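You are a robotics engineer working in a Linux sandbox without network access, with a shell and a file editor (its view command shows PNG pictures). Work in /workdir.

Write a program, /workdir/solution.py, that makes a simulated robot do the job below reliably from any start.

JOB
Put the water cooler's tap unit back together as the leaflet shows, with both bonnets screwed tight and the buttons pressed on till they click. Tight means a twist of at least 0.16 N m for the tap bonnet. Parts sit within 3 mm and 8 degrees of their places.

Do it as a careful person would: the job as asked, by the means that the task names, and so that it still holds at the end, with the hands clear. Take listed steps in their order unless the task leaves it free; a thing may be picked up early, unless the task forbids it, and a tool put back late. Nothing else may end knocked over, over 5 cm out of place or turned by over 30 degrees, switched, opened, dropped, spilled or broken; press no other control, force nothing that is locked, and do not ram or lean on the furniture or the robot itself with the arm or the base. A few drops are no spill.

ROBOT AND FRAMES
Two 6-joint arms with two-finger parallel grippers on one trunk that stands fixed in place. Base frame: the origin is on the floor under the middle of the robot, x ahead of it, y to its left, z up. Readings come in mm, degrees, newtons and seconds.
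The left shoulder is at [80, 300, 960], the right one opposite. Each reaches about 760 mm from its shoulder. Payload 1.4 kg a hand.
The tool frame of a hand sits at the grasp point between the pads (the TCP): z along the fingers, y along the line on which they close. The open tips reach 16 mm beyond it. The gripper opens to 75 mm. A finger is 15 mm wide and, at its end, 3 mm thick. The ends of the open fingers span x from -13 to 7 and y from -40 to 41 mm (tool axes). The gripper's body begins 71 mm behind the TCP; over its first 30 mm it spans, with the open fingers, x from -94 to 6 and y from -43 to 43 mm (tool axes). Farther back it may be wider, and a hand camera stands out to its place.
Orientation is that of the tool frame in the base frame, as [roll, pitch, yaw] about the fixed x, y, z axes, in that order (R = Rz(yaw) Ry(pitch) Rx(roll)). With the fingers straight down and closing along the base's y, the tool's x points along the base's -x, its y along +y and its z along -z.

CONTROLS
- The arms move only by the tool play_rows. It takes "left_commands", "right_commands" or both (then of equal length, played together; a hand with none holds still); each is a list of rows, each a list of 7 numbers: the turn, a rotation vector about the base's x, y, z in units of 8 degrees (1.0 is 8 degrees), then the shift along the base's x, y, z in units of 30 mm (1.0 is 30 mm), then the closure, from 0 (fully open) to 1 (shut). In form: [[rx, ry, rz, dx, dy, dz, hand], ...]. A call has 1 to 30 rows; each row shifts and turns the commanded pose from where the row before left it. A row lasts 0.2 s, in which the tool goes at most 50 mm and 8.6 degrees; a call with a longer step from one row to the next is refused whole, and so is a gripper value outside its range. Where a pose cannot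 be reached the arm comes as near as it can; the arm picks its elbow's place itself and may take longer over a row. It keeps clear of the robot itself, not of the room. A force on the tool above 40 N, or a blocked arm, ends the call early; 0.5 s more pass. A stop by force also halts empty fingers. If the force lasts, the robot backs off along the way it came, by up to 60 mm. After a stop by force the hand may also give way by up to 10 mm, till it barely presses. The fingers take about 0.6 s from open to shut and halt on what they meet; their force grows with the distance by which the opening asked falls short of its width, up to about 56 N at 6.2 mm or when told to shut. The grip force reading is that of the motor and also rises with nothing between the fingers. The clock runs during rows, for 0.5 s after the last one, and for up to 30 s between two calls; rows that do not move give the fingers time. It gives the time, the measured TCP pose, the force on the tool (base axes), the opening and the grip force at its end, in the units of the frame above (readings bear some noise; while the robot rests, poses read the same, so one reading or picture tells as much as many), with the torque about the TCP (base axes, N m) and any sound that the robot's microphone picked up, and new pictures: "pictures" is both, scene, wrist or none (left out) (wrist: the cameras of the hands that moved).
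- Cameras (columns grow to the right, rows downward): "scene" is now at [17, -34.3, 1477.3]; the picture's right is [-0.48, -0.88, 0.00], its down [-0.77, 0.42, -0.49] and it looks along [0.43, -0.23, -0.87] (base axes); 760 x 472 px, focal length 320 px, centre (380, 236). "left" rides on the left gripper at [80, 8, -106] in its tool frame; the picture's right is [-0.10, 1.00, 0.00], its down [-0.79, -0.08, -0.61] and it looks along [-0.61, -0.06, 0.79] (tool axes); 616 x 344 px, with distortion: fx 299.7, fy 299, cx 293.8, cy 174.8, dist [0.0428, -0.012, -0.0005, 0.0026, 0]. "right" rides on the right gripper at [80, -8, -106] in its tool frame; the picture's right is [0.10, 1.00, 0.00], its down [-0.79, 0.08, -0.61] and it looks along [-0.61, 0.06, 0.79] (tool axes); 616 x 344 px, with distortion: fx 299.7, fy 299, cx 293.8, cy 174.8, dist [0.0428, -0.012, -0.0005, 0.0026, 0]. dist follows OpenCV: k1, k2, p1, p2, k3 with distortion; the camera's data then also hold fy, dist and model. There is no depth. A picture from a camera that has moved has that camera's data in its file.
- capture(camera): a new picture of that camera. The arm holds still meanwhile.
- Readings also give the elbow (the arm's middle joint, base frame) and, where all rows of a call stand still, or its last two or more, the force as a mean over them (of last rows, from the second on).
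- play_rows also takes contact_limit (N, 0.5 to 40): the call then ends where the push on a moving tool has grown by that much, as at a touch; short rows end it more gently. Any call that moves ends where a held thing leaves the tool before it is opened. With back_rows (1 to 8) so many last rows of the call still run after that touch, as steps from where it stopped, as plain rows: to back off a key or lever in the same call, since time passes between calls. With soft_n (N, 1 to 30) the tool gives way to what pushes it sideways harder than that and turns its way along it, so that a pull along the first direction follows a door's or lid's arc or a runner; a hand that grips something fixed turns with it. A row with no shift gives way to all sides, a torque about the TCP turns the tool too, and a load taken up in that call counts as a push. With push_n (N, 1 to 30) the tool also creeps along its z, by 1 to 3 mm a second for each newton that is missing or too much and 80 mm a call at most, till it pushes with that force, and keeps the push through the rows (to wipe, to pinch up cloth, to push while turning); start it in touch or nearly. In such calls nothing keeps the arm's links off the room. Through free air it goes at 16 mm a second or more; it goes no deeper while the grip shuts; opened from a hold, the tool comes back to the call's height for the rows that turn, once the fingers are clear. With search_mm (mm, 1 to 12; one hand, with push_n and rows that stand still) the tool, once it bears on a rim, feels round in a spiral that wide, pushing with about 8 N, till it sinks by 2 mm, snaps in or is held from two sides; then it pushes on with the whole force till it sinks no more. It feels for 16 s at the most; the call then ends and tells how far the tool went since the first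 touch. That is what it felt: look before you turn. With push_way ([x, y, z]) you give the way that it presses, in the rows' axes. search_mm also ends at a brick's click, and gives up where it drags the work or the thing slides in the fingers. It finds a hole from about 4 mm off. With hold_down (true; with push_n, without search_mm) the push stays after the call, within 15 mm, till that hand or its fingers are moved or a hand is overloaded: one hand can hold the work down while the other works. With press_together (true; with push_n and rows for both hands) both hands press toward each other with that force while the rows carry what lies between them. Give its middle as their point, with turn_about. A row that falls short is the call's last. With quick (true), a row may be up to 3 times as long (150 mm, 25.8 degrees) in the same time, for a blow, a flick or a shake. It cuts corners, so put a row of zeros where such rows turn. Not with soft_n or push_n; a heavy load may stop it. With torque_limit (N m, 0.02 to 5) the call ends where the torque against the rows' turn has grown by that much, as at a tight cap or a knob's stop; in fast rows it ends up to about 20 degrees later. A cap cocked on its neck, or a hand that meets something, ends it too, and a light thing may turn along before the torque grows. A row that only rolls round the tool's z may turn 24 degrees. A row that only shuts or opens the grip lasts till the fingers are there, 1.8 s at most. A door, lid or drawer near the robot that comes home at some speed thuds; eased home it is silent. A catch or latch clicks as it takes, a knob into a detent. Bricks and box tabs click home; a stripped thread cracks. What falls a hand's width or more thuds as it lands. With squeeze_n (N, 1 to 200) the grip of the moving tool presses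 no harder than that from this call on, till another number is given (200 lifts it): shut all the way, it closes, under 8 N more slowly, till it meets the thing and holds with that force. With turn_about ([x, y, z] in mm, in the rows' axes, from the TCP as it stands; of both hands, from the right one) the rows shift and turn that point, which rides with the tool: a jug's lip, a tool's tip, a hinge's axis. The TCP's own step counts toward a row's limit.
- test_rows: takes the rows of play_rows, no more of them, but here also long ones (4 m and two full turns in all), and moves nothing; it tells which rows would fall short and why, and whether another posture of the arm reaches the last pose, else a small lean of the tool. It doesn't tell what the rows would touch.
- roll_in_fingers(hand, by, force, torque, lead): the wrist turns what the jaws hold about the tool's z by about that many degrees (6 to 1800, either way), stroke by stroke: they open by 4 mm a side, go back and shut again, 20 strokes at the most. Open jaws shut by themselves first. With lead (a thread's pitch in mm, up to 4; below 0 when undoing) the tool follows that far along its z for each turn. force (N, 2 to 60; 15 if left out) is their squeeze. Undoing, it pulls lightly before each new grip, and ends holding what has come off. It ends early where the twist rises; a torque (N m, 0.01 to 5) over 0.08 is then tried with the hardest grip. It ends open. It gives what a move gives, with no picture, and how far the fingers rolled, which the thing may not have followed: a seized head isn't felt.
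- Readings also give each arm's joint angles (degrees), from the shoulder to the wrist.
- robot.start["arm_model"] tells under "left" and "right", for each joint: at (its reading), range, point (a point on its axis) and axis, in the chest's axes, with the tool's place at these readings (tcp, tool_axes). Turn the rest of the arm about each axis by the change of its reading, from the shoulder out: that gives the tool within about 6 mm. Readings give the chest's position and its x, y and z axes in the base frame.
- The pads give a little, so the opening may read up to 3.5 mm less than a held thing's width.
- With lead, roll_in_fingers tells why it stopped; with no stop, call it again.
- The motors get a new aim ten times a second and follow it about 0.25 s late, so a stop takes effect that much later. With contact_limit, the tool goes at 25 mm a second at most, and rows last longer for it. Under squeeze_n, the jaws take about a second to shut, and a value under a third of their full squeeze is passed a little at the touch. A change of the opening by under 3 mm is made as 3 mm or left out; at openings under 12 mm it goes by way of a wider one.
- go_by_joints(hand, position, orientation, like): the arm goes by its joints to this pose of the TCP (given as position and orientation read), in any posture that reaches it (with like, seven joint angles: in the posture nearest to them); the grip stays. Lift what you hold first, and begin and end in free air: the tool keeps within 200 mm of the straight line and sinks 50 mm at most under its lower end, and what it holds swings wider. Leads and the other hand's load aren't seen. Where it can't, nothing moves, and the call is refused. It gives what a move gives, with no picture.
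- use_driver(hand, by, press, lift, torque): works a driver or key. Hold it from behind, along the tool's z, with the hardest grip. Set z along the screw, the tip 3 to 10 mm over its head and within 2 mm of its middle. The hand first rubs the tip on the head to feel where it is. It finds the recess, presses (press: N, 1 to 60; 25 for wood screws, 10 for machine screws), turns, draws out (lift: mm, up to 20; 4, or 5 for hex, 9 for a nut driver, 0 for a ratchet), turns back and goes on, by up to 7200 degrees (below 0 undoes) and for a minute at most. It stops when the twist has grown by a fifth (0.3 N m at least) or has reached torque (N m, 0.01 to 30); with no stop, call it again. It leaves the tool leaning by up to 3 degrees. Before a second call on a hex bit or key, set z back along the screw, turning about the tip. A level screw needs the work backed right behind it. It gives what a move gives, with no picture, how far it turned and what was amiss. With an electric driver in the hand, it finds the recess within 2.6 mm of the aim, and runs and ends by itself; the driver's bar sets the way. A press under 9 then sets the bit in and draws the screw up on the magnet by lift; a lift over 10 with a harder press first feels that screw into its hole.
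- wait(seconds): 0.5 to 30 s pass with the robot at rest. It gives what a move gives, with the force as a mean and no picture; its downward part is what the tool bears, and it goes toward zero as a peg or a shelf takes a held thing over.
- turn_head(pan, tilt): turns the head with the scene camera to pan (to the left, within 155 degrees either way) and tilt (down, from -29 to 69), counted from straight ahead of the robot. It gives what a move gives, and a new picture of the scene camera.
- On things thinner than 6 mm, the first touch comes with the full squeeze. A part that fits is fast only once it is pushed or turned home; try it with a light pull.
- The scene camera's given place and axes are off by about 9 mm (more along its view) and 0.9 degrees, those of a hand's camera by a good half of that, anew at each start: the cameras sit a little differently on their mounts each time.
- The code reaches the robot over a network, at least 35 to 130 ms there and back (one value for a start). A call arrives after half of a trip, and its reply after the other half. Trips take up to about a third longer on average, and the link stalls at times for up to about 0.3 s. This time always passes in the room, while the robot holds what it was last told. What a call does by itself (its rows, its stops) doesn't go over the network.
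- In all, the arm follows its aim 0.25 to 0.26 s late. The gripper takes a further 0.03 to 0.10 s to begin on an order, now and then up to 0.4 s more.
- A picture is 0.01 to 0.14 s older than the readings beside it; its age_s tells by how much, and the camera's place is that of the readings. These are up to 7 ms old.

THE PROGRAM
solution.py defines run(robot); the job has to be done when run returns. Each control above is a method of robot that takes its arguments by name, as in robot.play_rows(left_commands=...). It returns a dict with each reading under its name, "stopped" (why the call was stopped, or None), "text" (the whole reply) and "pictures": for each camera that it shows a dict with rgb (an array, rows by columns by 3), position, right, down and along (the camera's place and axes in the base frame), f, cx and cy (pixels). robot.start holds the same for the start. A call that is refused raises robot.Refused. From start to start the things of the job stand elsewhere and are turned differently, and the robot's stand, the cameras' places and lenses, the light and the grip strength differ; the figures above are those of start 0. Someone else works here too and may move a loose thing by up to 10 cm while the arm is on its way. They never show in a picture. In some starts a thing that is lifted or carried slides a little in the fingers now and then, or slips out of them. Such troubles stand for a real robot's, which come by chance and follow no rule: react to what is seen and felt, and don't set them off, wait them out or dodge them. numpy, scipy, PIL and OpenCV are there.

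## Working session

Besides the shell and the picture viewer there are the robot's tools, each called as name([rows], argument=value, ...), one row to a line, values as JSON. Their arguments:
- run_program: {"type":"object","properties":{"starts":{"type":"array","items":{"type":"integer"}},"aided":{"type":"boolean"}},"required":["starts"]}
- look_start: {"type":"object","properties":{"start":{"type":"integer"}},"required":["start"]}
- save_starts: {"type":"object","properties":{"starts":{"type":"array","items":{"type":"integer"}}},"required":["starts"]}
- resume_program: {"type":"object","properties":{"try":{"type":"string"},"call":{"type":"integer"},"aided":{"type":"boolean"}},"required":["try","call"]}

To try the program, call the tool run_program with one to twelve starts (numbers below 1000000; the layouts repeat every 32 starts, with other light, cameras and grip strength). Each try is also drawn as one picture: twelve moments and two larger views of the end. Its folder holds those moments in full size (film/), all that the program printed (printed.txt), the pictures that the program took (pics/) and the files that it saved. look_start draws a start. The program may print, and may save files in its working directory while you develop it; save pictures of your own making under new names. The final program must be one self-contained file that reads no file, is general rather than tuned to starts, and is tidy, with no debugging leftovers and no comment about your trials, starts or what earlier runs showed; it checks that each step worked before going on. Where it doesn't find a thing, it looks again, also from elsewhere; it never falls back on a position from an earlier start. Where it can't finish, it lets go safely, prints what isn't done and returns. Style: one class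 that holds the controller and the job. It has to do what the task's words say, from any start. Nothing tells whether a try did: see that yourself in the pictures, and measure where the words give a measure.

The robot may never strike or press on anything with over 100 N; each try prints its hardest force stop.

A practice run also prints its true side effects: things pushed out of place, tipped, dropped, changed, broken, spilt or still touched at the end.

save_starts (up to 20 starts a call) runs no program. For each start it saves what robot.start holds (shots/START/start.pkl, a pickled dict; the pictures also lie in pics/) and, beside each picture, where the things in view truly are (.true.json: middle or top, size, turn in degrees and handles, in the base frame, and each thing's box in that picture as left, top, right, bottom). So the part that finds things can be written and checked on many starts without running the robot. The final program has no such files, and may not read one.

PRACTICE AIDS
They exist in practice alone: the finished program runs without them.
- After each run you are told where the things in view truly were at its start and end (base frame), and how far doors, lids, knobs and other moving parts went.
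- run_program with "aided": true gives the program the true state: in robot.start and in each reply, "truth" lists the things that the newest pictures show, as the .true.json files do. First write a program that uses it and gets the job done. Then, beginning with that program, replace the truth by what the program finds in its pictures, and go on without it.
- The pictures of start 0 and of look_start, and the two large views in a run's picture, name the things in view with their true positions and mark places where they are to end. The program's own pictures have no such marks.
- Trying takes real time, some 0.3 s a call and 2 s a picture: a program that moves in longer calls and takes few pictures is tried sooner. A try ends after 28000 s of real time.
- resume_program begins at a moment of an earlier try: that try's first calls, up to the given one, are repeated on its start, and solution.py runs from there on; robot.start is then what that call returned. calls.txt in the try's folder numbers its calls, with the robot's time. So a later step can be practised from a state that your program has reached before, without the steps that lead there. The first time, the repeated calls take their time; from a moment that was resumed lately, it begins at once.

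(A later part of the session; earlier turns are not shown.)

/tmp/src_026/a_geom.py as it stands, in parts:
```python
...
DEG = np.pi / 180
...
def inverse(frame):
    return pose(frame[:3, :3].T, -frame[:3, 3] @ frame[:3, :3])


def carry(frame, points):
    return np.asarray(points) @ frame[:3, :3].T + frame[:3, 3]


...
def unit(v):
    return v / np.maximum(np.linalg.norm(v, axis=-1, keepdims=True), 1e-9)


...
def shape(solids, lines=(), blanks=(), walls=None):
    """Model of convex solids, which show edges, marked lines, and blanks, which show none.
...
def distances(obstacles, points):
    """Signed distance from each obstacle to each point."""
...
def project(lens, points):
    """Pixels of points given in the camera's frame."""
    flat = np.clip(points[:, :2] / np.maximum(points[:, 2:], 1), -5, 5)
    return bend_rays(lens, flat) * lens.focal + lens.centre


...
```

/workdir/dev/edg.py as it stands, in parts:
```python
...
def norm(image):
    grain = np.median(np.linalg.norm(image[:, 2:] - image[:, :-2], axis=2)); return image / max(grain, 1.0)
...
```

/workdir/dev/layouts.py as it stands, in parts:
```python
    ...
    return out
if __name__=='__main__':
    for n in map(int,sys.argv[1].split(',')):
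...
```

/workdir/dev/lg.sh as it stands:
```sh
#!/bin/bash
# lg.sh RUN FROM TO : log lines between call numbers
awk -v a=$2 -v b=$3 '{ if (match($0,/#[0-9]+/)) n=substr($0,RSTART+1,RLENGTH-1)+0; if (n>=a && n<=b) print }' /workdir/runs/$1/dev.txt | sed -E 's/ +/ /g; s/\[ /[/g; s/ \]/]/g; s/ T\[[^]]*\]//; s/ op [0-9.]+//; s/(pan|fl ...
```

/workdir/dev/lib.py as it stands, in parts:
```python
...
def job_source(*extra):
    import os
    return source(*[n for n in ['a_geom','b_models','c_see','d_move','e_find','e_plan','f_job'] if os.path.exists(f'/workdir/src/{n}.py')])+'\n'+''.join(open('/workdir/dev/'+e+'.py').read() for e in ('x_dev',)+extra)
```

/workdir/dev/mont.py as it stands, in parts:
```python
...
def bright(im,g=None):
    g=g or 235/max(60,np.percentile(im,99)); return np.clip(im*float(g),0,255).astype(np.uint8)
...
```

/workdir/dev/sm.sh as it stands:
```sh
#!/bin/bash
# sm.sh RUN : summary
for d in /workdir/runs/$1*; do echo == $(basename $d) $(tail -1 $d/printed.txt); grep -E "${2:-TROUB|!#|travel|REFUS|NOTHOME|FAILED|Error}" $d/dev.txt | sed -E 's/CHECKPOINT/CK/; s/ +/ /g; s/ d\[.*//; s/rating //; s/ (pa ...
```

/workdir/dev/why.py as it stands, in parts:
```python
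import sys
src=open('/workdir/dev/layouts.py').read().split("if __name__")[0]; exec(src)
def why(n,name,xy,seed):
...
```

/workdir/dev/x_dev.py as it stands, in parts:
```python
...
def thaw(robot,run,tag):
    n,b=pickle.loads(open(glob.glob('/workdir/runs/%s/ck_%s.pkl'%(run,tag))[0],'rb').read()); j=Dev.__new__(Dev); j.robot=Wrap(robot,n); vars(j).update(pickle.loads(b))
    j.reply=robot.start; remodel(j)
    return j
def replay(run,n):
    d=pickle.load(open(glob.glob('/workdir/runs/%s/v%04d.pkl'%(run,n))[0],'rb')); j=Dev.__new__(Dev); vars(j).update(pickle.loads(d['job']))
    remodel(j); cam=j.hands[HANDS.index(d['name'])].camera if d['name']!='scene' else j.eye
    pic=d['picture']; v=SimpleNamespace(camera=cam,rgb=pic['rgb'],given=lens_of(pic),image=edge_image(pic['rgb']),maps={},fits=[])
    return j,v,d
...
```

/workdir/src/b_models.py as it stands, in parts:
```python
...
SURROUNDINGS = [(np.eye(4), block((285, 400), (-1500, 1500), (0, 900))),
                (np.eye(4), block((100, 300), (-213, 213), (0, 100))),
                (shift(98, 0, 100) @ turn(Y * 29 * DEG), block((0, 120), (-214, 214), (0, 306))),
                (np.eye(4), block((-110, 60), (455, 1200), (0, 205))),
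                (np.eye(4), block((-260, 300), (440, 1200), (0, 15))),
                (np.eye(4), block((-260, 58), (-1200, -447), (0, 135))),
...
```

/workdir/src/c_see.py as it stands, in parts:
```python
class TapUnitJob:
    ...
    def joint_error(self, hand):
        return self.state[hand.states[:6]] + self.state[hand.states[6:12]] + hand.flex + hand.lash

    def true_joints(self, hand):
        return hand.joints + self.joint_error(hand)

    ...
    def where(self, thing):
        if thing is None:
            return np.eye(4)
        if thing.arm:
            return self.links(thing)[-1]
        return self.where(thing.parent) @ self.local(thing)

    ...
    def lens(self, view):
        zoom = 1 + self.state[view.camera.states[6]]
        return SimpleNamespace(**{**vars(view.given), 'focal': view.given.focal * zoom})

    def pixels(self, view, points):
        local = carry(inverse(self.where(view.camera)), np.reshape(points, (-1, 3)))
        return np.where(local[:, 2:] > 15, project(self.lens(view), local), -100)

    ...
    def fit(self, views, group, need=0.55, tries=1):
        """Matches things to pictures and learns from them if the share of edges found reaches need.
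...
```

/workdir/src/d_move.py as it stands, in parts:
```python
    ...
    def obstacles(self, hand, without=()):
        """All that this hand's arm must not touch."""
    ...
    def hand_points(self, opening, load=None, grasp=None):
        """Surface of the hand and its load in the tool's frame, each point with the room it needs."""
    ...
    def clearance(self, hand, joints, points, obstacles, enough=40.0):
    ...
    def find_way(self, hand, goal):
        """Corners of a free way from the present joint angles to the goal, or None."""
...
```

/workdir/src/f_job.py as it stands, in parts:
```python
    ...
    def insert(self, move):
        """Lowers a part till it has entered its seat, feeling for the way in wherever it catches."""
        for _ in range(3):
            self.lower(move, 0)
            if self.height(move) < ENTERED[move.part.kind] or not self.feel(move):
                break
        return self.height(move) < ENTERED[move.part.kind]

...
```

run_program(starts=[32,34,36,39,40,42,47,58], aided=true)

```text
start 32: the simulator could not run this start; take another

start 34: the simulator could not run this start; take another

start 36: the program ran to its end; ended at 2122 s after 1351 calls; force stops 0; side effects: none; picture: runs/027_start36/film.png
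truly, at the start (base frame, mm): tap seal middle [478.0, 256.0, 751.0], turned -165.0 degrees; tap plunger middle [594.0, 126.0, 766.0], turned -175.0 degrees; tap seal middle [477.0, -241.0, 751.0], turned -98.0 degrees; tap plunger middle [372.0, -50.0, 766.0], turned -142.0 degrees; tap spring middle [557.0, -337.0, 748.0], turned 134.0 degrees; drip pan middle [428.0, 107.0, 752.0], turned 63.0 degrees; drip float middle [508.0, -363.0, 752.0], turned -90.0 degrees; drip grille middle [435.0, -125.0, 755.0], turned -90.0 degrees; tap bonnet middle [561.0, 210.0, 757.0], turned 167.0 degrees; blue tap button middle [752.0, 217.0, 748.0], turned 32.0 degrees; tap bonnet middle [604.0, -180.0, 757.0], turned -79.0 degrees; grey tap button middle [700.0, -254.0, 748.0], turned -9.0 degrees; cup tube middle [458.0, -515.0, 805.0], turned -90.0 degrees; cup tube middle [602.0, -515.0, 805.0], turned -90.0 degrees; yellow plug middle [439.0, 477.0, 745.0], turned -90.0 degrees; cooler tap unit middle [610.0, -20.0, 829.0], turned -90.0 degrees
truly, at the end (base frame, mm): tap plunger middle [593.0, -73.0, 943.0], turned 168.0 degrees; tap plunger middle [593.0, 31.0, 943.0], turned -118.0 degrees; drip pan middle [592.0, -21.0, 764.0], turned 91.0 degrees; drip grille middle [592.0, -21.0, 775.0], turned -90.0 degrees; tap bonnet middle [592.0, 31.0, 932.0], turned 151.0 degrees; blue tap button middle [593.0, 31.0, 970.0], turned 56.0 degrees; tap bonnet middle [593.0, -73.0, 932.0], turned -133.0 degrees; grey tap button middle [593.0, -73.0, 970.0], turned -27.0 degrees; cup tube middle [458.0, -515.0, 805.0], turned -90.0 degrees; yellow lead middle [318.0, 525.0, 743.0]; yellow plug middle [439.0, 477.0, 745.0], turned -90.0 degrees; yellow plug middle [439.0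, 573.0, 745.0], turned -90.0 degrees; green plug middle [437.0, 637.0, 745.0], turned -90.0 degrees; cup tube middle [602.0, -515.0, 805.0], turned -90.0 degrees; top plate middle [445.0, -800.0, 761.0], turned -90.0 degrees
spring: the way with the spring is blocked; trying again
blue button: the fingers missed the blue button; trying again
blue button: the hand did not reach the blue button; trying again
blue button: the hand did not reach the blue button; trying again
blue button: the hand did not reach the blue button; trying again
The tap unit is assembled.
calls 1351 cpu 191

start 39: the program ran to its end; ended at 2588 s after 1594 calls; force stops 6, the hardest at 42 N; side effects: none; picture: runs/027_start39/film.png
truly, at the start (base frame, mm): tap seal middle [282.0, 137.0, 751.0], turned -93.0 degrees; tap plunger middle [284.0, 66.0, 766.0], turned -11.0 degrees; tap spring middle [308.0, 2.0, 748.0], turned 158.0 degrees; tap seal middle [258.0, -328.0, 751.0], turned 96.0 degrees; tap plunger middle [472.0, -152.0, 766.0], turned 60.0 degrees; tap spring middle [380.0, -349.0, 748.0], turned 129.0 degrees; drip pan middle [208.0, 64.0, 752.0], turned -85.0 degrees; drip float middle [306.0, -385.0, 752.0], turned 165.0 degrees; drip grille middle [236.0, -125.0, 755.0], turned -87.0 degrees; tap bonnet middle [390.0, 302.0, 757.0], turned -164.0 degrees; blue tap button middle [314.0, 239.0, 748.0], turned -27.0 degrees; tap bonnet middle [526.0, -268.0, 757.0], turned -66.0 degrees; grey tap button middle [424.0, -277.0, 748.0], turned 78.0 degrees; cooler tap unit middle [410.0, -20.0, 829.0], turned -90.0 degrees; tap unit leaflet middle [594.0, -20.0, 973.0], turned -90.0 degrees; cup tube middle [258.0, -515.0, 805.0], turned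 -90.0 degrees
truly, at the end (base frame, mm): tap plunger middle [388.0, 30.0, 943.0], turned -26.0 degrees; tap plunger middle [392.0, -74.0, 943.0], turned 44.0 degrees; drip pan middle [389.0, -22.0, 764.0], turned -88.0 degrees; drip grille middle [390.0, -21.0, 775.0], turned -88.0 degrees; tap bonnet middle [388.0, 30.0, 932.0], turned 151.0 degrees; blue tap button middle [388.0, 30.0, 970.0], turned -54.0 degrees; tap bonnet middle [391.0, -74.0, 932.0], turned 124.0 degrees; grey tap button middle [392.0, -74.0, 970.0], turned 48.0 degrees; cup tube middle [258.0, -515.0, 805.0], turned -90.0 degrees; cup tube middle [402.0, -515.0, 805.0], turned -90.0 degrees; yellow plug middle [239.0, 477.0, 745.0], turned -90.0 degrees; yellow plug middle [239.0, 573.0, 745.0], turned -90.0 degrees; green plug middle [236.0, 637.0, 745.0], turned -90.0 degrees; yellow lead middle [118.0, 525.0, 743.0]; top plate middle [245.0, -800.0, 761.0], turned -90.0 degrees; cup collector base middle [410.0, -800.0, 824.0], turned -90.0 degrees
bonnet: the hand did not reach the bonnet; trying again
bonnet: the way to the bonnet is blocked; trying again
bonnet: found no way to the bonnet; trying again
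bonnet: the hand did not reach the bonnet; trying again
bonnet: the way to the bonnet is blocked; trying again
bonnet: the way to the bonnet is blocked; trying again
bonnet: the way to the bonnet is blocked; trying again
bonnet: the way to the bonnet is blocked; trying again
The tap unit is assembled.
calls 1594 cpu 283

start 40: the program did not end by itself; ended at 76 s after 31 calls; force stops 0; side effects: none; picture: runs/027_start40/film.png
truly, at the start (base frame, mm): tap seal middle [574.0, 257.0, 751.0], turned -32.0 degrees; tap plunger middle [389.0, 208.0, 766.0], turned -66.0 degrees; tap spring middle [399.0, 27.0, 748.0], turned 65.0 degrees; tap seal middle [337.0, -266.0, 751.0], turned -172.0 degrees; tap plunger middle [397.0, -194.0, 766.0], turned -122.0 degrees; tap spring middle [435.0, 110.0, 748.0], turned 180.0 degrees; drip pan middle [301.0, 89.0, 752.0], turned -91.0 degrees; drip float middle [402.0, -333.0, 752.0], turned 91.0 degrees; drip grille middle [335.0, -125.0, 755.0], turned -90.0 degrees; tap bonnet middle [348.0, 306.0, 757.0], turned -101.0 degrees; blue tap button middle [501.0, 251.0, 748.0], turned 72.0 degrees; tap bonnet middle [480.0, -240.0, 757.0], turned -137.0 degrees; grey tap button middle [408.0, -121.0, 748.0], turned 159.0 degrees; cooler tap unit middle [510.0, -20.0, 829.0], turned -90.0 degrees; yellow plug middle [339.0, 477.0, 745.0], turned -90.0 degrees; tap unit leaflet middle [690.0, -16.0, 973.0], turned -90.0 degrees
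truly, at the end (base frame, mm): tap seal middle [574.0, 257.0, 751.0], turned -32.0 degrees; tap plunger middle [389.0, 208.0, 766.0], turned -66.0 degrees; tap spring middle [399.0, 27.0, 748.0], turned 65.0 degrees; tap seal middle [337.0, -266.0, 751.0], turned -172.0 degrees; tap plunger middle [397.0, -194.0, 766.0], turned -122.0 degrees; tap spring middle [435.0, 110.0, 748.0], turned 180.0 degrees; drip pan middle [301.0, 89.0, 752.0], turned -91.0 degrees; drip float middle [402.0, -333.0, 752.0], turned 91.0 degrees; drip grille middle [335.0, -125.0, 755.0], turned -90.0 degrees; tap bonnet middle [348.0, 306.0, 757.0], turned -101.0 degrees; blue tap button middle [501.0, 251.0, 748.0], turned 72.0 degrees; tap bonnet middle [480.0, -240.0, 757.0], turned -137.0 degrees; grey tap button middle [408.0, -121.0, 748.0], turned 159.0 degrees; cup tube middle [358.0, -515.0, 805.0], turned -90.0 degrees; yellow plug middle [339.0, 477.0, 745.0], turned -90.0 degrees; yellow plug middle [339.0, 573.0, 745.0], turned -90.0 degrees

start 42: the program ran to its end; ended at 588 s after 384 calls; force stops 0; side effects: none; picture: runs/027_start42/film.png
truly, at the start (base frame, mm): tap seal middle [310.0, 221.0, 751.0], turned 165.0 degrees; tap plunger middle [504.0, 214.0, 766.0], turned 139.0 degrees; tap spring middle [366.0, -206.0, 748.0], turned 85.0 degrees; tap seal middle [341.0, -369.0, 751.0], turned -155.0 degrees; tap plunger middle [402.0, -209.0, 766.0], turned -92.0 degrees; tap spring middle [468.0, -263.0, 748.0], turned 135.0 degrees; drip pan middle [247.0, 64.0, 752.0], turned 88.0 degrees; drip float middle [368.0, -164.0, 752.0], turned 80.0 degrees; drip grille middle [229.0, -125.0, 755.0], turned -90.0 degrees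; tap bonnet middle [236.0, 237.0, 757.0], turned -80.0 degrees; blue tap button middle [397.0, 232.0, 748.0], turned 26.0 degrees; tap bonnet middle [211.0, -354.0, 757.0], turned 16.0 degrees; cooler tap unit middle [410.0, -20.0, 829.0], turned -90.0 degrees; tap unit leaflet middle [594.0, -20.0, 973.0], turned -90.0 degrees; yellow plug middle [239.0, 477.0, 745.0], turned -90.0 degrees
truly, at the end (base frame, mm): tap seal middle [310.0, 221.0, 751.0], turned 165.0 degrees; tap plunger middle [504.0, 214.0, 766.0], turned 139.0 degrees; tap seal middle [341.0, -369.0, 751.0], turned -155.0 degrees; tap plunger middle [402.0, -209.0, 766.0], turned -92.0 degrees; drip pan middle [392.0, -19.0, 764.0], turned 90.0 degrees; drip grille middle [392.0, -19.0, 775.0], turned -90.0 degrees; tap bonnet middle [236.0, 237.0, 757.0], turned -80.0 degrees; blue tap button middle [397.0, 232.0, 748.0], turned 26.0 degrees; tap bonnet middle [211.0, -354.0, 757.0], turned 16.0 degrees; grey tap button middle [173.0, 79.0, 748.0], turned -60.0 degrees; yellow plug middle [239.0, 477.0, 745.0], turned -90.0 degrees; yellow plug middle [239.0, 573.0, 745.0], turned -90.0 degrees; green plug middle [236.0, 637.0, 745.0], turned -90.0 degrees; yellow lead middle [118.0, 525.0, 743.0]
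pan: the hand did not reach the pan; trying again
seal: the right hand did not get out of the way; trying again
seal: the right hand did not get out of the way; trying again
seal: the right hand did not get out of the way; trying again
seal: the right hand did not get out of the way; trying again
seal: the right hand did not get out of the way; trying again
seal: the right hand did not get out of the way; trying again
seal: the right hand did not get out of the way; trying again
seal: the right hand did not get out of the way; trying again
seal: the right hand did not get out of the way; trying again
seal: the right hand did not get out of the way; trying again
Not done: seal, seal, plunger, plunger, spring, spring, bonnet, bonnet, blue button, grey button
At the end: the right hand did not get out of the way
calls 384 cpu 130

start 47: the program ran to its end; ended at 1910 s after 1155 calls; force stops 0; side effects: none; picture: runs/027_start47/film.png
truly, at the start (base frame, mm): tap seal middle [357.0, 263.0, 751.0], turned 99.0 degrees; tap plunger middle [527.0, 297.0, 766.0], turned -83.0 degrees; tap spring middle [491.0, 234.0, 748.0], turned 8.0 degrees; tap seal middle [456.0, -81.0, 751.0], turned 151.0 degrees; tap plunger middle [533.0, -326.0, 766.0], turned 92.0 degrees; tap spring middle [412.0, -260.0, 748.0], turned 12.0 degrees; drip pan middle [391.0, 97.0, 752.0], turned 171.0 degrees; drip float middle [555.0, -274.0, 752.0], turned 127.0 degrees; drip grille middle [385.0, -75.0, 755.0], turned -90.0 degrees; tap bonnet middle [423.0, 372.0, 757.0], turned -70.0 degrees; blue tap button middle [592.0, 236.0, 748.0], turned -92.0 degrees; tap bonnet middle [695.0, -238.0, 757.0], turned -29.0 degrees; grey tap button middle [511.0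, -110.0, 748.0], turned -17.0 degrees; cup tube middle [408.0, -465.0, 805.0], turned -90.0 degrees; cup tube middle [552.0, -465.0, 805.0], turned -90.0 degrees; cooler tap unit middle [560.0, 30.0, 829.0], turned -90.0 degrees
truly, at the end (base frame, mm): tap plunger middle [543.0, 82.0, 943.0], turned -98.0 degrees; tap plunger middle [544.0, -22.0, 943.0], turned 122.0 degrees; drip pan middle [543.0, 30.0, 764.0], turned -89.0 degrees; drip grille middle [543.0, 30.0, 775.0], turned -89.0 degrees; tap bonnet middle [543.0, 82.0, 932.0], turned -176.0 degrees; blue tap button middle [543.0, 82.0, 970.0], turned -130.0 degrees; tap bonnet middle [543.0, -22.0, 932.0], turned -81.0 degrees; grey tap button middle [544.0, -22.0, 970.0], turned -10.0 degrees; cup tube middle [408.0, -465.0, 805.0], turned -90.0 degrees; yellow lead middle [268.0, 575.0, 743.0]; yellow plug middle [389.0, 527.0, 745.0], turned -90.0 degrees; yellow plug middle [389.0, 623.0, 745.0], turned -90.0 degrees; cup tube middle [552.0, -465.0, 805.0], turned -90.0 degrees; green plug middle [387.0, 687.0, 745.0], turned -90.0 degrees; top plate middle [395.0, -750.0, 761.0], turned -90.0 degrees
The tap unit is assembled.
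calls 1155 cpu 193

start 58: the program ran to its end; ended at 2350 s after 1648 calls; force stops 0; side effects: none; picture: runs/027_start58/film.png
truly, at the start (base frame, mm): tap seal middle [310.0, -157.0, 751.0], turned -164.0 degrees; tap plunger middle [286.0, 224.0, 766.0], turned -40.0 degrees; tap spring middle [338.0, 110.0, 748.0], turned -25.0 degrees; tap seal middle [285.0, -254.0, 751.0], turned 163.0 degrees; tap plunger middle [303.0, -347.0, 766.0], turned -123.0 degrees; tap spring middle [364.0, -168.0, 748.0], turned -155.0 degrees; drip pan middle [213.0, 96.0, 752.0], turned -88.0 degrees; drip float middle [398.0, -253.0, 752.0], turned -96.0 degrees; drip grille middle [235.0, -125.0, 755.0], turned -90.0 degrees; tap bonnet middle [503.0, 222.0, 757.0], turned 7.0 degrees; blue tap button middle [399.0, 233.0, 748.0], turned 160.0 degrees; tap bonnet middle [452.0, -411.0, 757.0], turned -175.0 degrees; grey tap button middle [475.0, -222.0, 748.0], turned 134.0 degrees; cooler tap unit middle [410.0, -20.0, 829.0], turned -90.0 degrees; tap unit leaflet middle [594.0, -20.0, 973.0], turned -90.0 degrees; cup tube middle [258.0, -515.0, 805.0], turned -90.0 degrees
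truly, at the end (base frame, mm): tap plunger middle [389.0, 31.0, 943.0], turned -54.0 degrees; tap plunger middle [391.0, -73.0, 943.0], turned -40.0 degrees; drip pan middle [389.0, -21.0, 764.0], turned -89.0 degrees; drip grille middle [389.0, -20.0, 775.0], turned -89.0 degrees; tap bonnet middle [391.0, -73.0, 932.0], turned 77.0 degrees; blue tap button middle [389.0, 31.0, 970.0], turned 151.0 degrees; tap bonnet middle [389.0, 31.0, 932.0], turned -118.0 degrees; grey tap button middle [391.0, -73.0, 970.0], turned 154.0 degrees; cup tube middle [258.0, -515.0, 805.0], turned -90.0 degrees; cup tube middle [402.0, -515.0, 805.0], turned -90.0 degrees; yellow plug middle [239.0, 477.0, 745.0], turned -90.0 degrees; yellow plug middle [239.0, 573.0, 745.0], turned -90.0 degrees; green plug middle [237.0, 637.0, 745.0], turned -90.0 degrees; yellow lead middle [118.0, 525.0, 743.0]; top plate middle [245.0, -800.0, 761.0], turned -90.0 degrees; cup collector base middle [410.0, -800.0, 824.0], turned -90.0 degrees
pan: the pan did not go home; trying again
blue button: the blue button slipped out; trying again
The tap unit is assembled.
calls 1648 cpu 216
```

```bash
cd /workdir; free -m; cat /sys/fs/cgroup/memory.max /sys/fs/cgroup/memory.peak /sys/fs/cgroup/memory.events 2>/dev/null; ls runs/ | grep 027; ls runs/027_start32 runs/027_start40 | head -30; cat runs/027_start40/printed.txt; tail -3 runs/027_start40/dev.txt; tail -3 runs/027_start40/calls.txt | cut -c1-200; dmesg 2>/dev/null | tail -5
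```

```text
               total        used        free      shared  buff/cache   available
Mem:            3984         364        3434          13         421        3620
Swap:              0           0           0
027_start32
027_start34
027_start36
027_start39
027_start40
027_start42
027_start47
027_start58
runs/027_start32:
ck_pan0.pkl
dev.txt
o0003.jpg
o0005.jpg
o0007.jpg
o0010.jpg
o0012.jpg
o0014.jpg
o0016.jpg
o0018.jpg
o0020.jpg
o0022.jpg
o0025.jpg
o0027.jpg
pics
printed.txt
solution.py
v0003.pkl
v0005.pkl
v0007.pkl
v0010.pkl
v0012.pkl
v0014.pkl
v0016.pkl
v0018.pkl
v0020.pkl
v0022.pkl
v0025.pkl
v0027.pkl
 locate 9 seal [(3.2, [574.0, 258.0, 751.0]), (2.2, [337.0, -266.0, 751.0])]
 locate 9 seal [(2.2, [337.0, -266.0, 751.0]), (1.0, [401.0, -333.0, 751.0])]
 locate 9 float [(2.0, [402.0, -334.0, 752.0]), (0.9, [400.0, -195.0, 752.0])]
29 69.2 s capture
30 74.9 s play_rows
31 76.0 s turn_head
```

```bash
cd /workdir && dev/sm.sh 027 'TROUB|!#.*(force|block|reach|slid|left the)|travel|REFUS|NOTHOME|FAILED|Error|PLAN [a-z ]* None|feel' | uniq -c -f2 | cut -c5-120
```

```text
  2 == 027_start32
  1 == 027_start36 calls 1351 cpu 191
  1  travel left True [520.1 215. 832.9] 13s
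  1  > feel #202
  1  > feel #207
  1  !#316 stopped in row 6 (right hand): the arm was blocked; the commanded pose is now the measured one
  1  travel left False [ 586.9 34.2 1014. ] 0s
  1  > feel #477
  1  NOTHOME spring behind [-60.5 -60.5] above [-71.7 -72.2]
  1  TROUBLE #481 the way with the spring is blocked
  1  travel left False [ 589. 33.8 1015. ] 0s
  1  travel left False [ 589. 33.8 1007. ] 0s
  1  > feel #546
  1  > feel #906
  1  TROUBLE #1084 the fingers missed the blue button
  3  TROUBLE #1106 the hand did not reach the blue button
  3  !#1229 stopped in row 6 (left hand): the arm was blocked; the commanded pose is now the measured one
  1  NOTHOME button behind [1.2 1.5] above [2. 2.]
  1 == 027_start39 calls 1594 cpu 283
  1  PLAN pan None left grasp 48 lean -20 23.7 to [-140. 340. 0.] [0. 0. 1.] 2s
  1  NOTHOME pan behind [-0.8 -0.4] above [7.2 3.3] 
  1  > feel #300
  1  NOTHOME grille behind [-0.6 -0.5] above [2.4 4.1]
  1  > feel #339
  1  NOTHOME grille behind [-0.3 -0.3] above [6.2 6.5]
  1  > feel #415
  1  > feel #418
  1  NOTHOME grille behind [-0.5 -0.6] above [2.4 4.4]
  1  > feel #471
  1  PLAN bonnet None right grasp 15 lean -100 12.0 to [-140. 63. 17.4] [-0. -1. 0.] 9s
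  1  TROUBLE #1113 the hand did not reach the bonnet
  1  PLAN bonnet None right grasp 15 lean -100 10.0 to [-140. 63. 17.4] [-0. -1. 0.] 9s
  1  !#1128 stopped in row 13 (right hand): the force on the tool passed its limit at 41 N (the readings are from 
  1  TROUBLE #1128 the way to the bonnet is blocked
  1  PLAN bonnet None right grasp 15 lean -100 10.7 to [-140. 63. 17.4] [-0. -1. 0.] 10s
  1  !#1134 stopped in row 6 (right hand): the force on the tool passed its limit at 40 N (the readings are from a
  1  travel right False [ 515.6 -262.3 838.4] 0s
  1  !#1135 stopped in row 3 (right hand): the force on the tool passed its limit at 40 N (the readings are from a
  1  travel right False [ 516.7 -259.5 813.5] 0s
  1  TROUBLE #1135 found no way to the bonnet
  1  PLAN bonnet None right grasp 15 lean -100 10.7 to [-140. 63. 17.4] [-0. -1. 0.] 9s
  1  TROUBLE #1161 the hand did not reach the bonnet
  1  PLAN bonnet None right grasp 15 lean -100 9.3 to [-140. 63. 17.4] [-0. -1. 0.] 9s
  1  !#1176 stopped in row 12 (right hand): the force on the tool passed its limit at 42 N (the readings are from 
  1  TROUBLE #1176 the way to the bonnet is blocked
  1  PLAN bonnet None right grasp 15 lean -100 12.4 to [-140. 63. 17.4] [-0. -1. 0.] 9s
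  1  !#1189 stopped in row 9 (right hand): the arm was blocked (hand on something outside); the commanded pose is 
  1  !#1191 stopped in row 12 (right hand): the arm was blocked (hand on something outside); the commanded pose is
  1  TROUBLE #1191 the way to the bonnet is blocked
  1  PLAN bonnet None right grasp 15 lean -100 12.3 to [-140. 63. 17.4] [-0. -1. 0.] 9s
  1  !#1200 stopped in row 1 (right hand): the arm was blocked (hand on something outside); the commanded pose is 
  1  !#1202 stopped in row 12 (right hand): the arm was blocked (hand on something outside); the commanded pose is
  1  TROUBLE #1202 the way to the bonnet is blocked
  1  PLAN bonnet None right grasp 15 lean -100 12.3 to [-140. 63. 17.4] [-0. -1. 0.] 9s
  1  !#1208 stopped in row 7 (right hand): the force on the tool passed its limit at 40 N (the readings are from a
  1  travel right False [ 514.5 -263.2 838.2] 0s
  1  !#1211 stopped in row 2 (right hand): the force on the tool passed its limit at 40 N (the readings are from a
  1  TROUBLE #1211 the way to the bonnet is blocked
  1  PLAN bonnet None right grasp 15 lean -100 12.2 to [-140. 63. 17.4] [-0. -1. 0.] 9s
  1 == 027_start40
  1 == 027_start42 calls 384 cpu 130
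  1  travel left True [406.7 173.1 926.2] 12s
  1  TROUBLE #51 the hand did not reach the pan
  1  NOTHOME grille behind [0.2 0.5] above [7.6 7.2]
  1  NOTHOME grille behind [1.7 0.6] above [8.2 5.5]
 10  TROUBLE #374 the right hand did not get out of the way
  1  FAILED seal 1
  1  TROUBLE #384 the right hand did not get out of the way
  1 == 027_start47 calls 1155 cpu 193
  1  NOTHOME pan behind [-0.4 -0.7] above [3.9 2.7] 
  1  > feel #475
  1  PLAN bonnet None right grasp 22 lean 0 16.8 to [-123.7 23.7 17.4] [-0.7 0.7 0. ] 7s
  1  > feel #884
  1 == 027_start58 calls 1648 cpu 216
  1  PLAN pan None left grasp 58 lean 0 24.3 to [-140. 80. 0.] [0. 0. 1.] 2s
  1  NOTHOME pan behind [-1.5 -1.6] above [5.6 6.2] 
  1  > feel #179
  1  NOTHOME pan behind [-0. -0.] above [5.5 7.2] 
  1  NOTHOME pan behind [-1.3 -1.4] above [4. 3.8] 
  1  NOTHOME pan behind [-0.4 -0.3] above [7.3 6. ] 
  1  TROUBLE #301 the pan did not go home
  1  > feel #677
  1  > feel #1022
  1  PLAN bonnet None left grasp 24 lean 0 17.5 to [-163. 200. 17.4] [ 1. -0. 0.] 4s
  1  > feel #1299
  1  !#1490 stopped in row 9 (left hand): the held thing left the tool; the commanded pose is now the measured one
  1  travel left False [ 382. 36.8 1014.5] 0s
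  1  TROUBLE #1491 the blue button slipped out
```

```bash
cd /workdir && dev/lg.sh 027_start39 1085 1130 130; ls runs/027_start39/o1[01]*.jpg | tail -32 | sed 's/.*o//; s/.jpg//' | tr '\n' ' '
```

```text
 !#1086 stopped in row 4 (left hand): the torque grew by the amount asked; the commanded pose is now the measured one
 twist #1087 2 of 12 True [0.6, -0.7, 0.2] [0.09, 0.07, 0.03] unit [-1.7 -1.4] 1.3
 #1089 L un82 bo94 @unit [-0.4 52.3 169.2] ax[0.4 0.2] y-0.0 d[0.7 0.6 0.2] t0
 INSTALLED bonnet 1
 CHECKPOINT bonnet-1 call 1090 t 1582.6 cpu 169
 PLAN bonnet None right grasp 15 lean -100 rating 12.0 to [-140. 63. 17.4] [-0. -1. 0.] 9s
 > take #1092
 #1096 R un99 bo75 bo73 @mat [136.8 -271.9 17.3] ax[-21.8 53.] y112.4 d[-0.1 -0.4 0.3] t90
 settle 3 [0. 0.3 -0.1 -1.2 0.8 -1.7] 
 #1101 R un99 bo84 @mat [137. -271.6 17.3] ax[-21.7 53.] y112.2 d[0.1 -0.1 0.3] t90
 settle 5 [0.7 1.1 0.6 -3. 2.9 -0.3] FAIL
 #1108 R un99 bo77 @mat [137.9 -271. 17.2] ax[-21.7 53.] y112.3 d[0. 0.5 0.2] t90
 settle 5 [0.1 1.1 1.1 -2. 3.4 0.4] FAIL
 TROUBLE #1113 the hand did not reach the bonnet
 PLAN bonnet None right grasp 15 lean -100 rating 10.0 to [-140. 63. 17.4] [-0. -1. 0.] 9s
 > take #1116
 #1120 R un99 bo84 @mat [137.7 -271.3 17.2] ax[-21.7 53.] y112.2 d[-0.1 0.2 0.2] t90
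 settle 5 [-5.9 2.7 0.3 -3.8 -6. -48.] FAIL
 #1127 R un99 bo71 bo70 @mat [137.1 -271.4 17.1] ax[-21.6 53.1] y112.2 d[-0.7 0.2 0.1] t90
 !#1128 stopped in row 13 (right hand): the force on the tool passed its limit at 41 N (the readings are from after the stop); the
 TROUBLE #1128 the way to the bonnet is blocked
 PLAN bonnet None right grasp 15 lean -100 rating 10.7 to [-140. 63. 17.4] [-0. -1. 0.] 10s
1003 1014 1026 1038 1049 1059 1069 1078 1080 1089 1096 1101 1108 1120 1127 1142 1149 1156 1168 1175 1183 1190 1198 
```

```bash
cd /workdir && rm -f /tmp/a.png; python3 - <<'EOF'
import cv2,glob,numpy as np,sys
sys.path.insert(0,'dev'); from mont import bright
print(sorted(glob.glob('runs/027_start39/film/*')))
a=[cv2.resize(cv2.imread('runs/027_start39/o%04d.jpg'%n),None,fx=.55,fy=.55,interpolation=cv2.INTER_AREA) for n in (1108,1120)]
f=cv2.imread('runs/027_start39/film.png')[200:600]
f=cv2.resize(bright(f),(a[0].shape[1]*2,int(400*a[0].shape[1]*2/1280)))
cv2.imwrite('/tmp/a.png',np.vstack([np.hstack(a),f]))
EOF
grep -E "^(1120|1127|1128|1134) " runs/027_start39/calls.txt
```

```text
['runs/027_start39/film/00_0s.png', 'runs/027_start39/film/01_58s.png', 'runs/027_start39/film/02_150s.png', 'runs/027_start39/film/03_250s.png', 'runs/027_start39/film/04_382s.png', 'runs/027_start39/film/05_585s.png', 'runs/027_start39/film/06_934s.png', 'runs/027_start39/film/07_1160s.png', 'runs/027_start39/film/08_1433s.png', 'runs/027_start39/film/09_1772s.png', 'runs/027_start39/film/10_2179s.png', 'runs/027_start39/film/11_2588s.png']
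1120 1662.5 s capture
1127 1679.4 s capture
1128 1683.0 s play_rows
1134 1713.7 s play_rows
```

View /tmp/a.png

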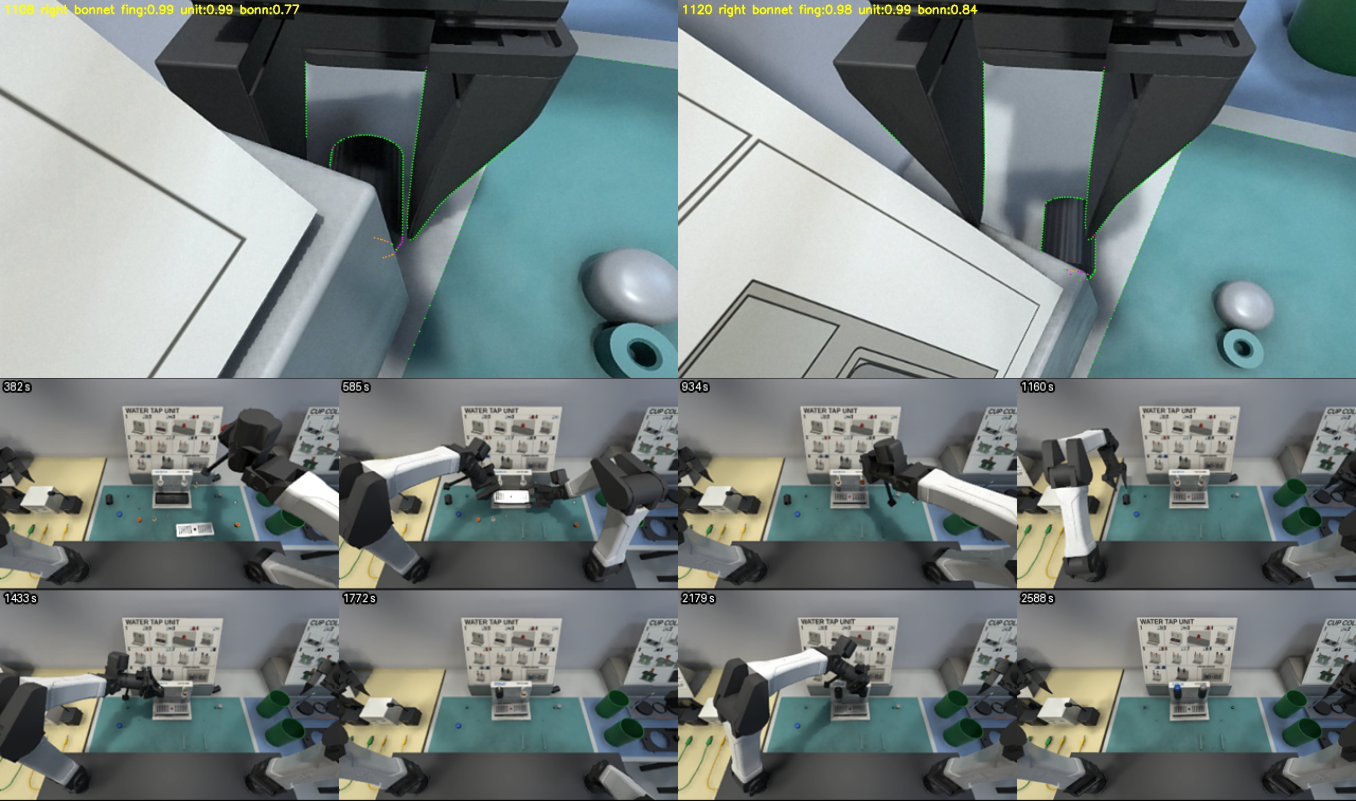

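```bash
cd /workdir && export OMP_NUM_THREADS=1 OPENBLAS_NUM_THREADS=1 && cat > dev/room.py <<'EOF'
import sys
sys.path.insert(0,'/workdir/dev'); from lib import *
exec(job_source())
def log(*a): pass
def draw(run,n,extra=()):
    j,v,d=replay(run,n); j.shots=[]
    j.fit([v],[j.unit,j.mat],.5)
    im=cv2.resize(bright(v.rgb),None,fx=1.25,fy=1.25,interpolation=cv2.INTER_CUBIC); M=j.where(j.mat)
    for k,(fr,c) in enumerate(SURROUNDINGS[:8]):
        c=carry(M@fr,c); lo=SURROUNDINGS[k][1]
        for a in range(len(c)):
            for b in range(a):
                if (np.abs(lo[a]-lo[b])>1e-6).sum()==1:
                    for u in j.pixels(v,np.linspace(c[a],c[b],int(np.linalg.norm(c[a]-c[b])/2)+2)):
                        if 0<u[0]<800 and 0<u[1]<500: cv2.circle(im,tuple(((u+.5)*1.25).astype(int).tolist()),1,[(255,0,0),(0,255,0),(255,0,255),(0,255,255)][k%4],-1)
    if d['name']!='scene': im=np.ascontiguousarray(im[::-1,::-1])
    cv2.putText(im,'%s %d'%(run,n),(5,20),0,.6,(255,255,0),2); return im[:430,:770]
if __name__=='__main__':
    I=[draw(*(lambda r,n:(r,int(n)))(*a.split(':'))) for a in sys.argv[1:]]
    cv2.imwrite('/tmp/a.png',np.vstack([np.hstack(I[i:i+2]) for i in range(0,len(I),2)])[...,::-1])
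EOF
ls runs/027_start36/v1[01]*.pkl | sed 's/.*v//; s/.pkl//' | tr '\n' ' '; rm -f /tmp/a.png; python3 dev/room.py 027_start39:1108 027_start39:1096 027_start36:1069 027_start39:0021 2>&1 | tail -3; ls runs/027_start39/v00[0-3]*.pkl | sed 's/.*v//; s/.pkl//' | tr '\n' ' '
```

```text
1001 1012 1022 1033 1043 1052 1054 1063 1069 1071 1076 1091 1094 1101 1113 1116 1123 1135 1139 1143 1155 1160 1167 1176 1179 1183 1184 1193 1194 1197 1198           ~~~~~~^^^^^^^
  File "<string>", line 2024, in replay
IndexError: list index out of range
0003 0005 0007 0010 0012 0014 0016 0018 0020 0023 0025 0027 0029 0031 0034 0037 
```

```bash
cd /workdir && export OMP_NUM_THREADS=1 OPENBLAS_NUM_THREADS=1 && rm -f /tmp/a.png; python3 dev/room.py 027_start39:1108 027_start39:1096 027_start36:1069 027_start36:1076 027_start39:0018 027_start39:0027 2>&1 | tail -3
```

```text
(no output)
```

View /tmp/a.png

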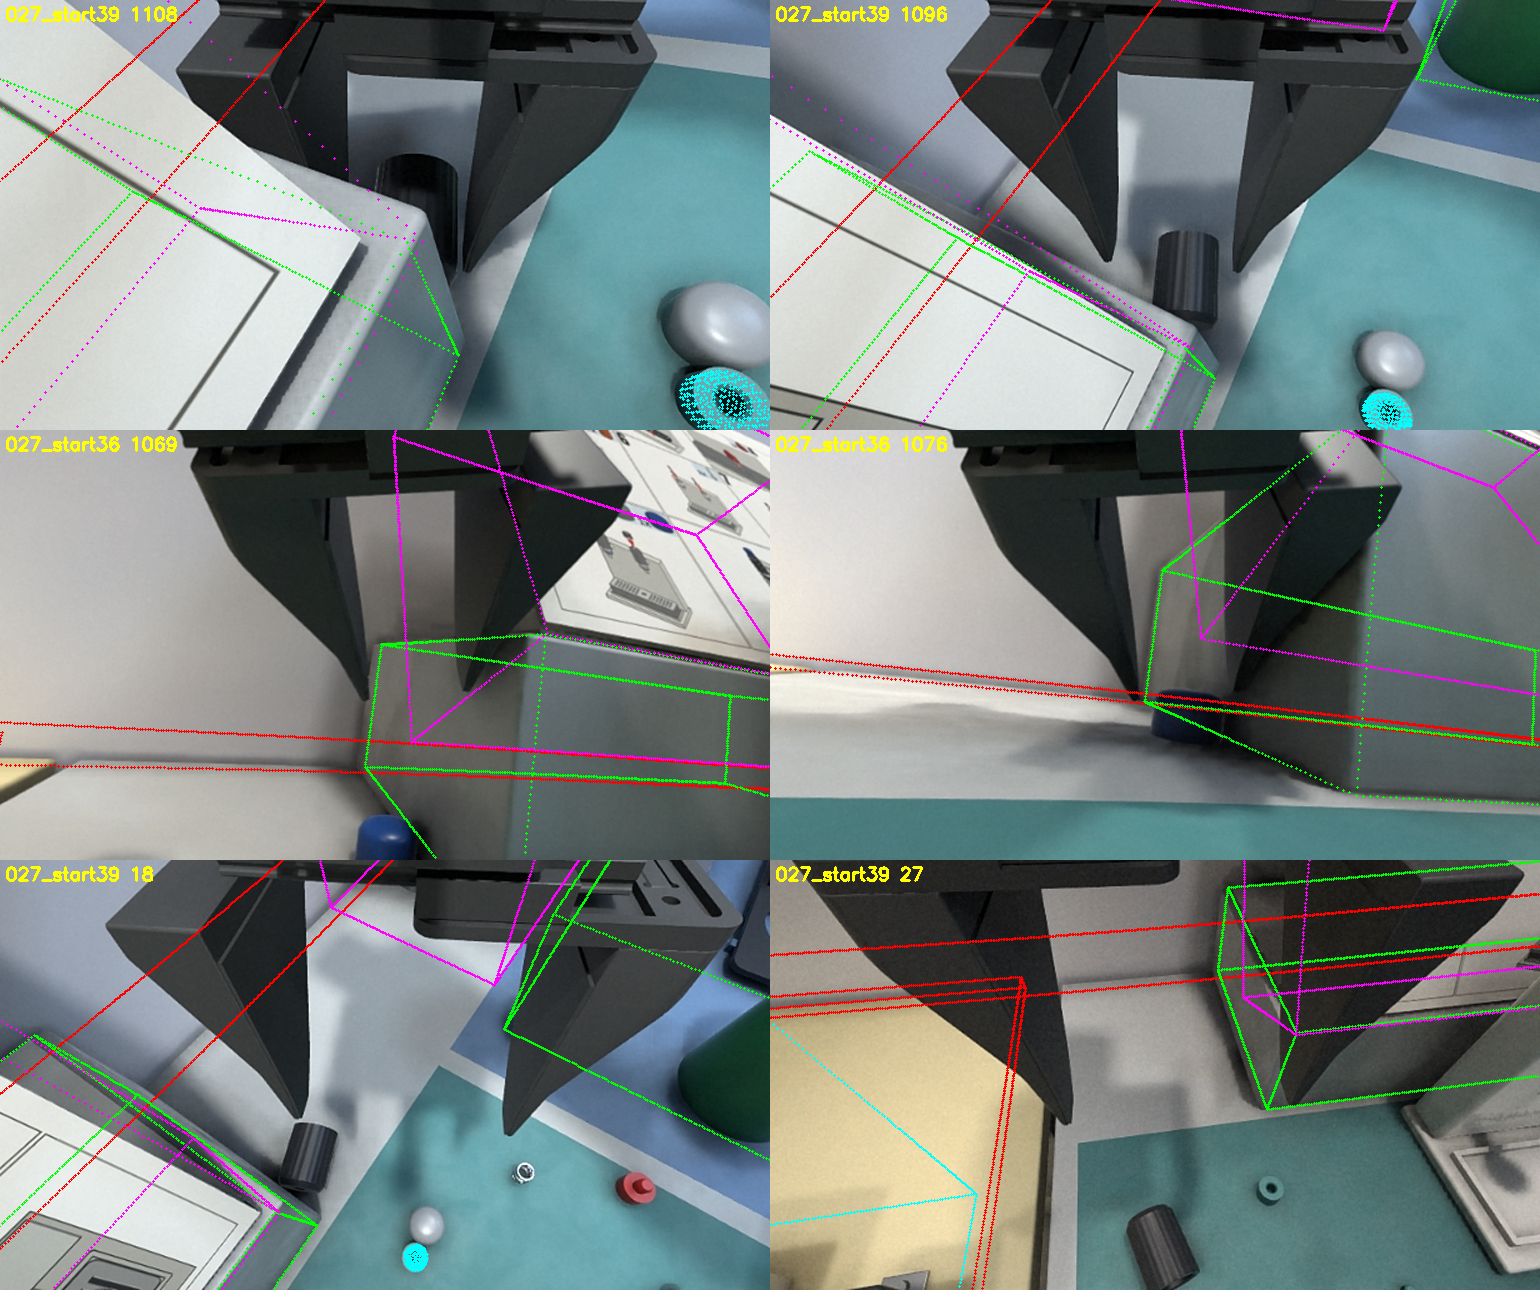

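```bash
cd /workdir && export OMP_NUM_THREADS=1 OPENBLAS_NUM_THREADS=1 && python3 - <<'EOF'
import re
out=[]
for n,b in enumerate(open('all_starts.txt').read().split('== ')[1:]):
    g=lambda k:[[float(x) for x in re.findall(r'-?\d+\.?\d*',l[l.index('['):])] for l in b.split('\n') if k in l and '[' in l]
    L,U=g('leaflet'),g('cooler tap unit')
    if L and U: out.append((n,L[0][0]-U[0][0]+16.5,L[0][1]-U[0][1],L[0][6]))
    if L and len(out)==1: print(L[0])
print(out)
EOF
cat > /tmp/t.py <<'EOF'
exec(open('/workdir/dev/room.py').read().split("if __name__")[0])
def ray(run,n,x,y):
    j,v,d=replay(run,n); j.shots=[]; j.fit([v],[j.unit,j.mat],.5)
    u=np.array([616-(x+.5)/1.25-.5,344-(y+.5)/1.25-.5]); C=inverse(j.where(j.mat))@j.where(v.camera); L=j.lens(v)
    p=np.r_[(u-L.centre)/300,1]
    for _ in range(20): p[:2]+=(u-project(L,p[None])[0])/300
    return C[:3,3],unit(C[:3,:3]@p)
def tri(*R):
    A=sum(np.eye(3)-np.outer(d,d) for o,d in R); b=sum((np.eye(3)-np.outer(d,d))@o for o,d in R); p=np.linalg.solve(A,b); return p,[round(np.linalg.norm(np.cross(p-o,d)),1) for o,d in R]
r='027_start39'
print('stand top',tri(ray(r,1108,424,214),ray(r,1096,425,330),ray(r,18,293,335)))
print('leaflet',tri(ray(r,1108,360,243),ray(r,1096,400,346),ray(r,18,277,353)))
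o,d=ray(r,1108,60,0); print('camera',o,'edge ray',d)
for nm,x,y in (('stand',520,210),('leaf',541,192)):
    o,d=ray('027_start36',1069,x,y); print(nm,[o+d*(xx-o[0])/d[0] for xx in (98,104)])
EOF
python3 /tmp/t.py
```

```text
[694.0, 80.0, 973.0, 420.0, 193.0, 265.0, -90.0, 0.0, 840.0, 1105.0]
[(1, 200.5, 0.0, -90.0), (7, 200.5, 0.0, -90.0), (8, 196.5, 4.0, -90.0), (10, 200.5, 0.0, -90.0), (12, 200.5, 0.0, -90.0), (13, 200.5, 0.0, -90.0), (19, 200.5, 0.0, -90.0), (22, 200.5, 0.0, -90.0), (26, 200.5, 0.0, -90.0), (29, 200.5, 0.0, -90.0)]
stand top (array([ 102.2, -222.1,   89. ]), [1.7, 2.1, 2.1])
leaflet (array([ 103.3, -211.6,   99. ]), [3.5, 1.0, 4.4])
camera [  81.2 -197.2  147.9] edge ray [ 0.9 -0.3 -0.3]
stand [array([ 98. , 223.8,  96.4]), array([104. , 219.5,  97.2])]
leaf [array([ 98. , 216.7, 103.2]), array([104. , 212. , 104.4])]
```

```bash
cd /workdir && export OMP_NUM_THREADS=1 OPENBLAS_NUM_THREADS=1 && dev/lg.sh 027_start42 30 52 130 | grep -v locate | tail -12;  dev/lg.sh 027_start42 366 376 130; cat > /tmp/t.py <<'EOF'
exec(open('/workdir/dev/room.py').read().split("if __name__")[0])
class R: start={}; Refused=Exception
j=thaw(R,'027_start42','seal1')
for h in j.hands:
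    q=j.true_joints(h); ob=j.obstacles(h); P=j.hand_points(h.opening); g=np.array([40*h.side,3,88,72,0,0])*DEG+j.joint_error(h)
    print(h.name,q/DEG,j.where(h)[:3,3],j.where(h)[:3,2],'clear',j.clearance(h,q,P,ob),j.clearance(h,g,P,ob),j.find_way(h,g) is not None)
    D=distances(ob,carry(j.where(h),P[:,:3]))-P[:,3]; i=np.unravel_index(D.argmin(),D.shape); print(i,len(ob),P[i[1]],carry(j.where(h),P[i[1],:3]))
EOF
python3 /tmp/t.py
```

```text
 > take #37
 #41 R un93 pa82 @mat [-146.8 84.6 0.1] ax[0. 0.] y-2.2 d[-0.6 0.4 -0.2] t0
 settle 1 [0.1 0.2 -0.3 0.8 1.2 -0.4] 
 #44 R un99 pa84 @mat [-146.7 84.7 0.1] ax[0. 0.] y-2.1 d[-0.6 0.5 -0.2] t0
 #46 R un98 pa74 @mat [-146.7 84.8 0.1] ax[0. 0.] y-2.1 d[-0.5 0.6 -0.2] t0
 settle 5 [-1.1 0.7 -0. -0.2 -0.5 -3.] FAIL
 TROUBLE #51 the hand did not reach the pan
 PLAN pan 0 right grasp 58 lean 0 rating 18.9 to [-0.8 -0. 19.] [-0.2 -0. 1.] 1s
 #369 L un71 un63 gr53 R un69 un73 gr99 @unit [-1. 0.8 32.] ax[0.4 0.4] y-0.0 d[1.2 -0.5 1.5] t0
 INSTALLED grille 0
 CHECKPOINT seal1 call 369 t 552.4 cpu 129
 TROUBLE #374 the right hand did not get out of the way
 TROUBLE #375 the right hand did not get out of the way
 TROUBLE #376 the right hand did not get out of the way
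left [  5.6  29.9 119.4  37.9  60.   98.7] [392.5 213.6 814. ] [ 0.  -0.9 -0.5] clear 40.0 40.0 True
(0, 786) 77 [  98.  -21. -118.    2.] [368.3 364.1 787.2]
right [ 54.6  57.4  49.5  68.5   8.8 -36.5] [384.9  55.  851.5] [ 0.2 -0.  -1. ] clear 4.581283376555719 40.0 True
(5, 700) 77 [  6.  -22.9 -66.    2. ] [396.4  51.  920.6]
```

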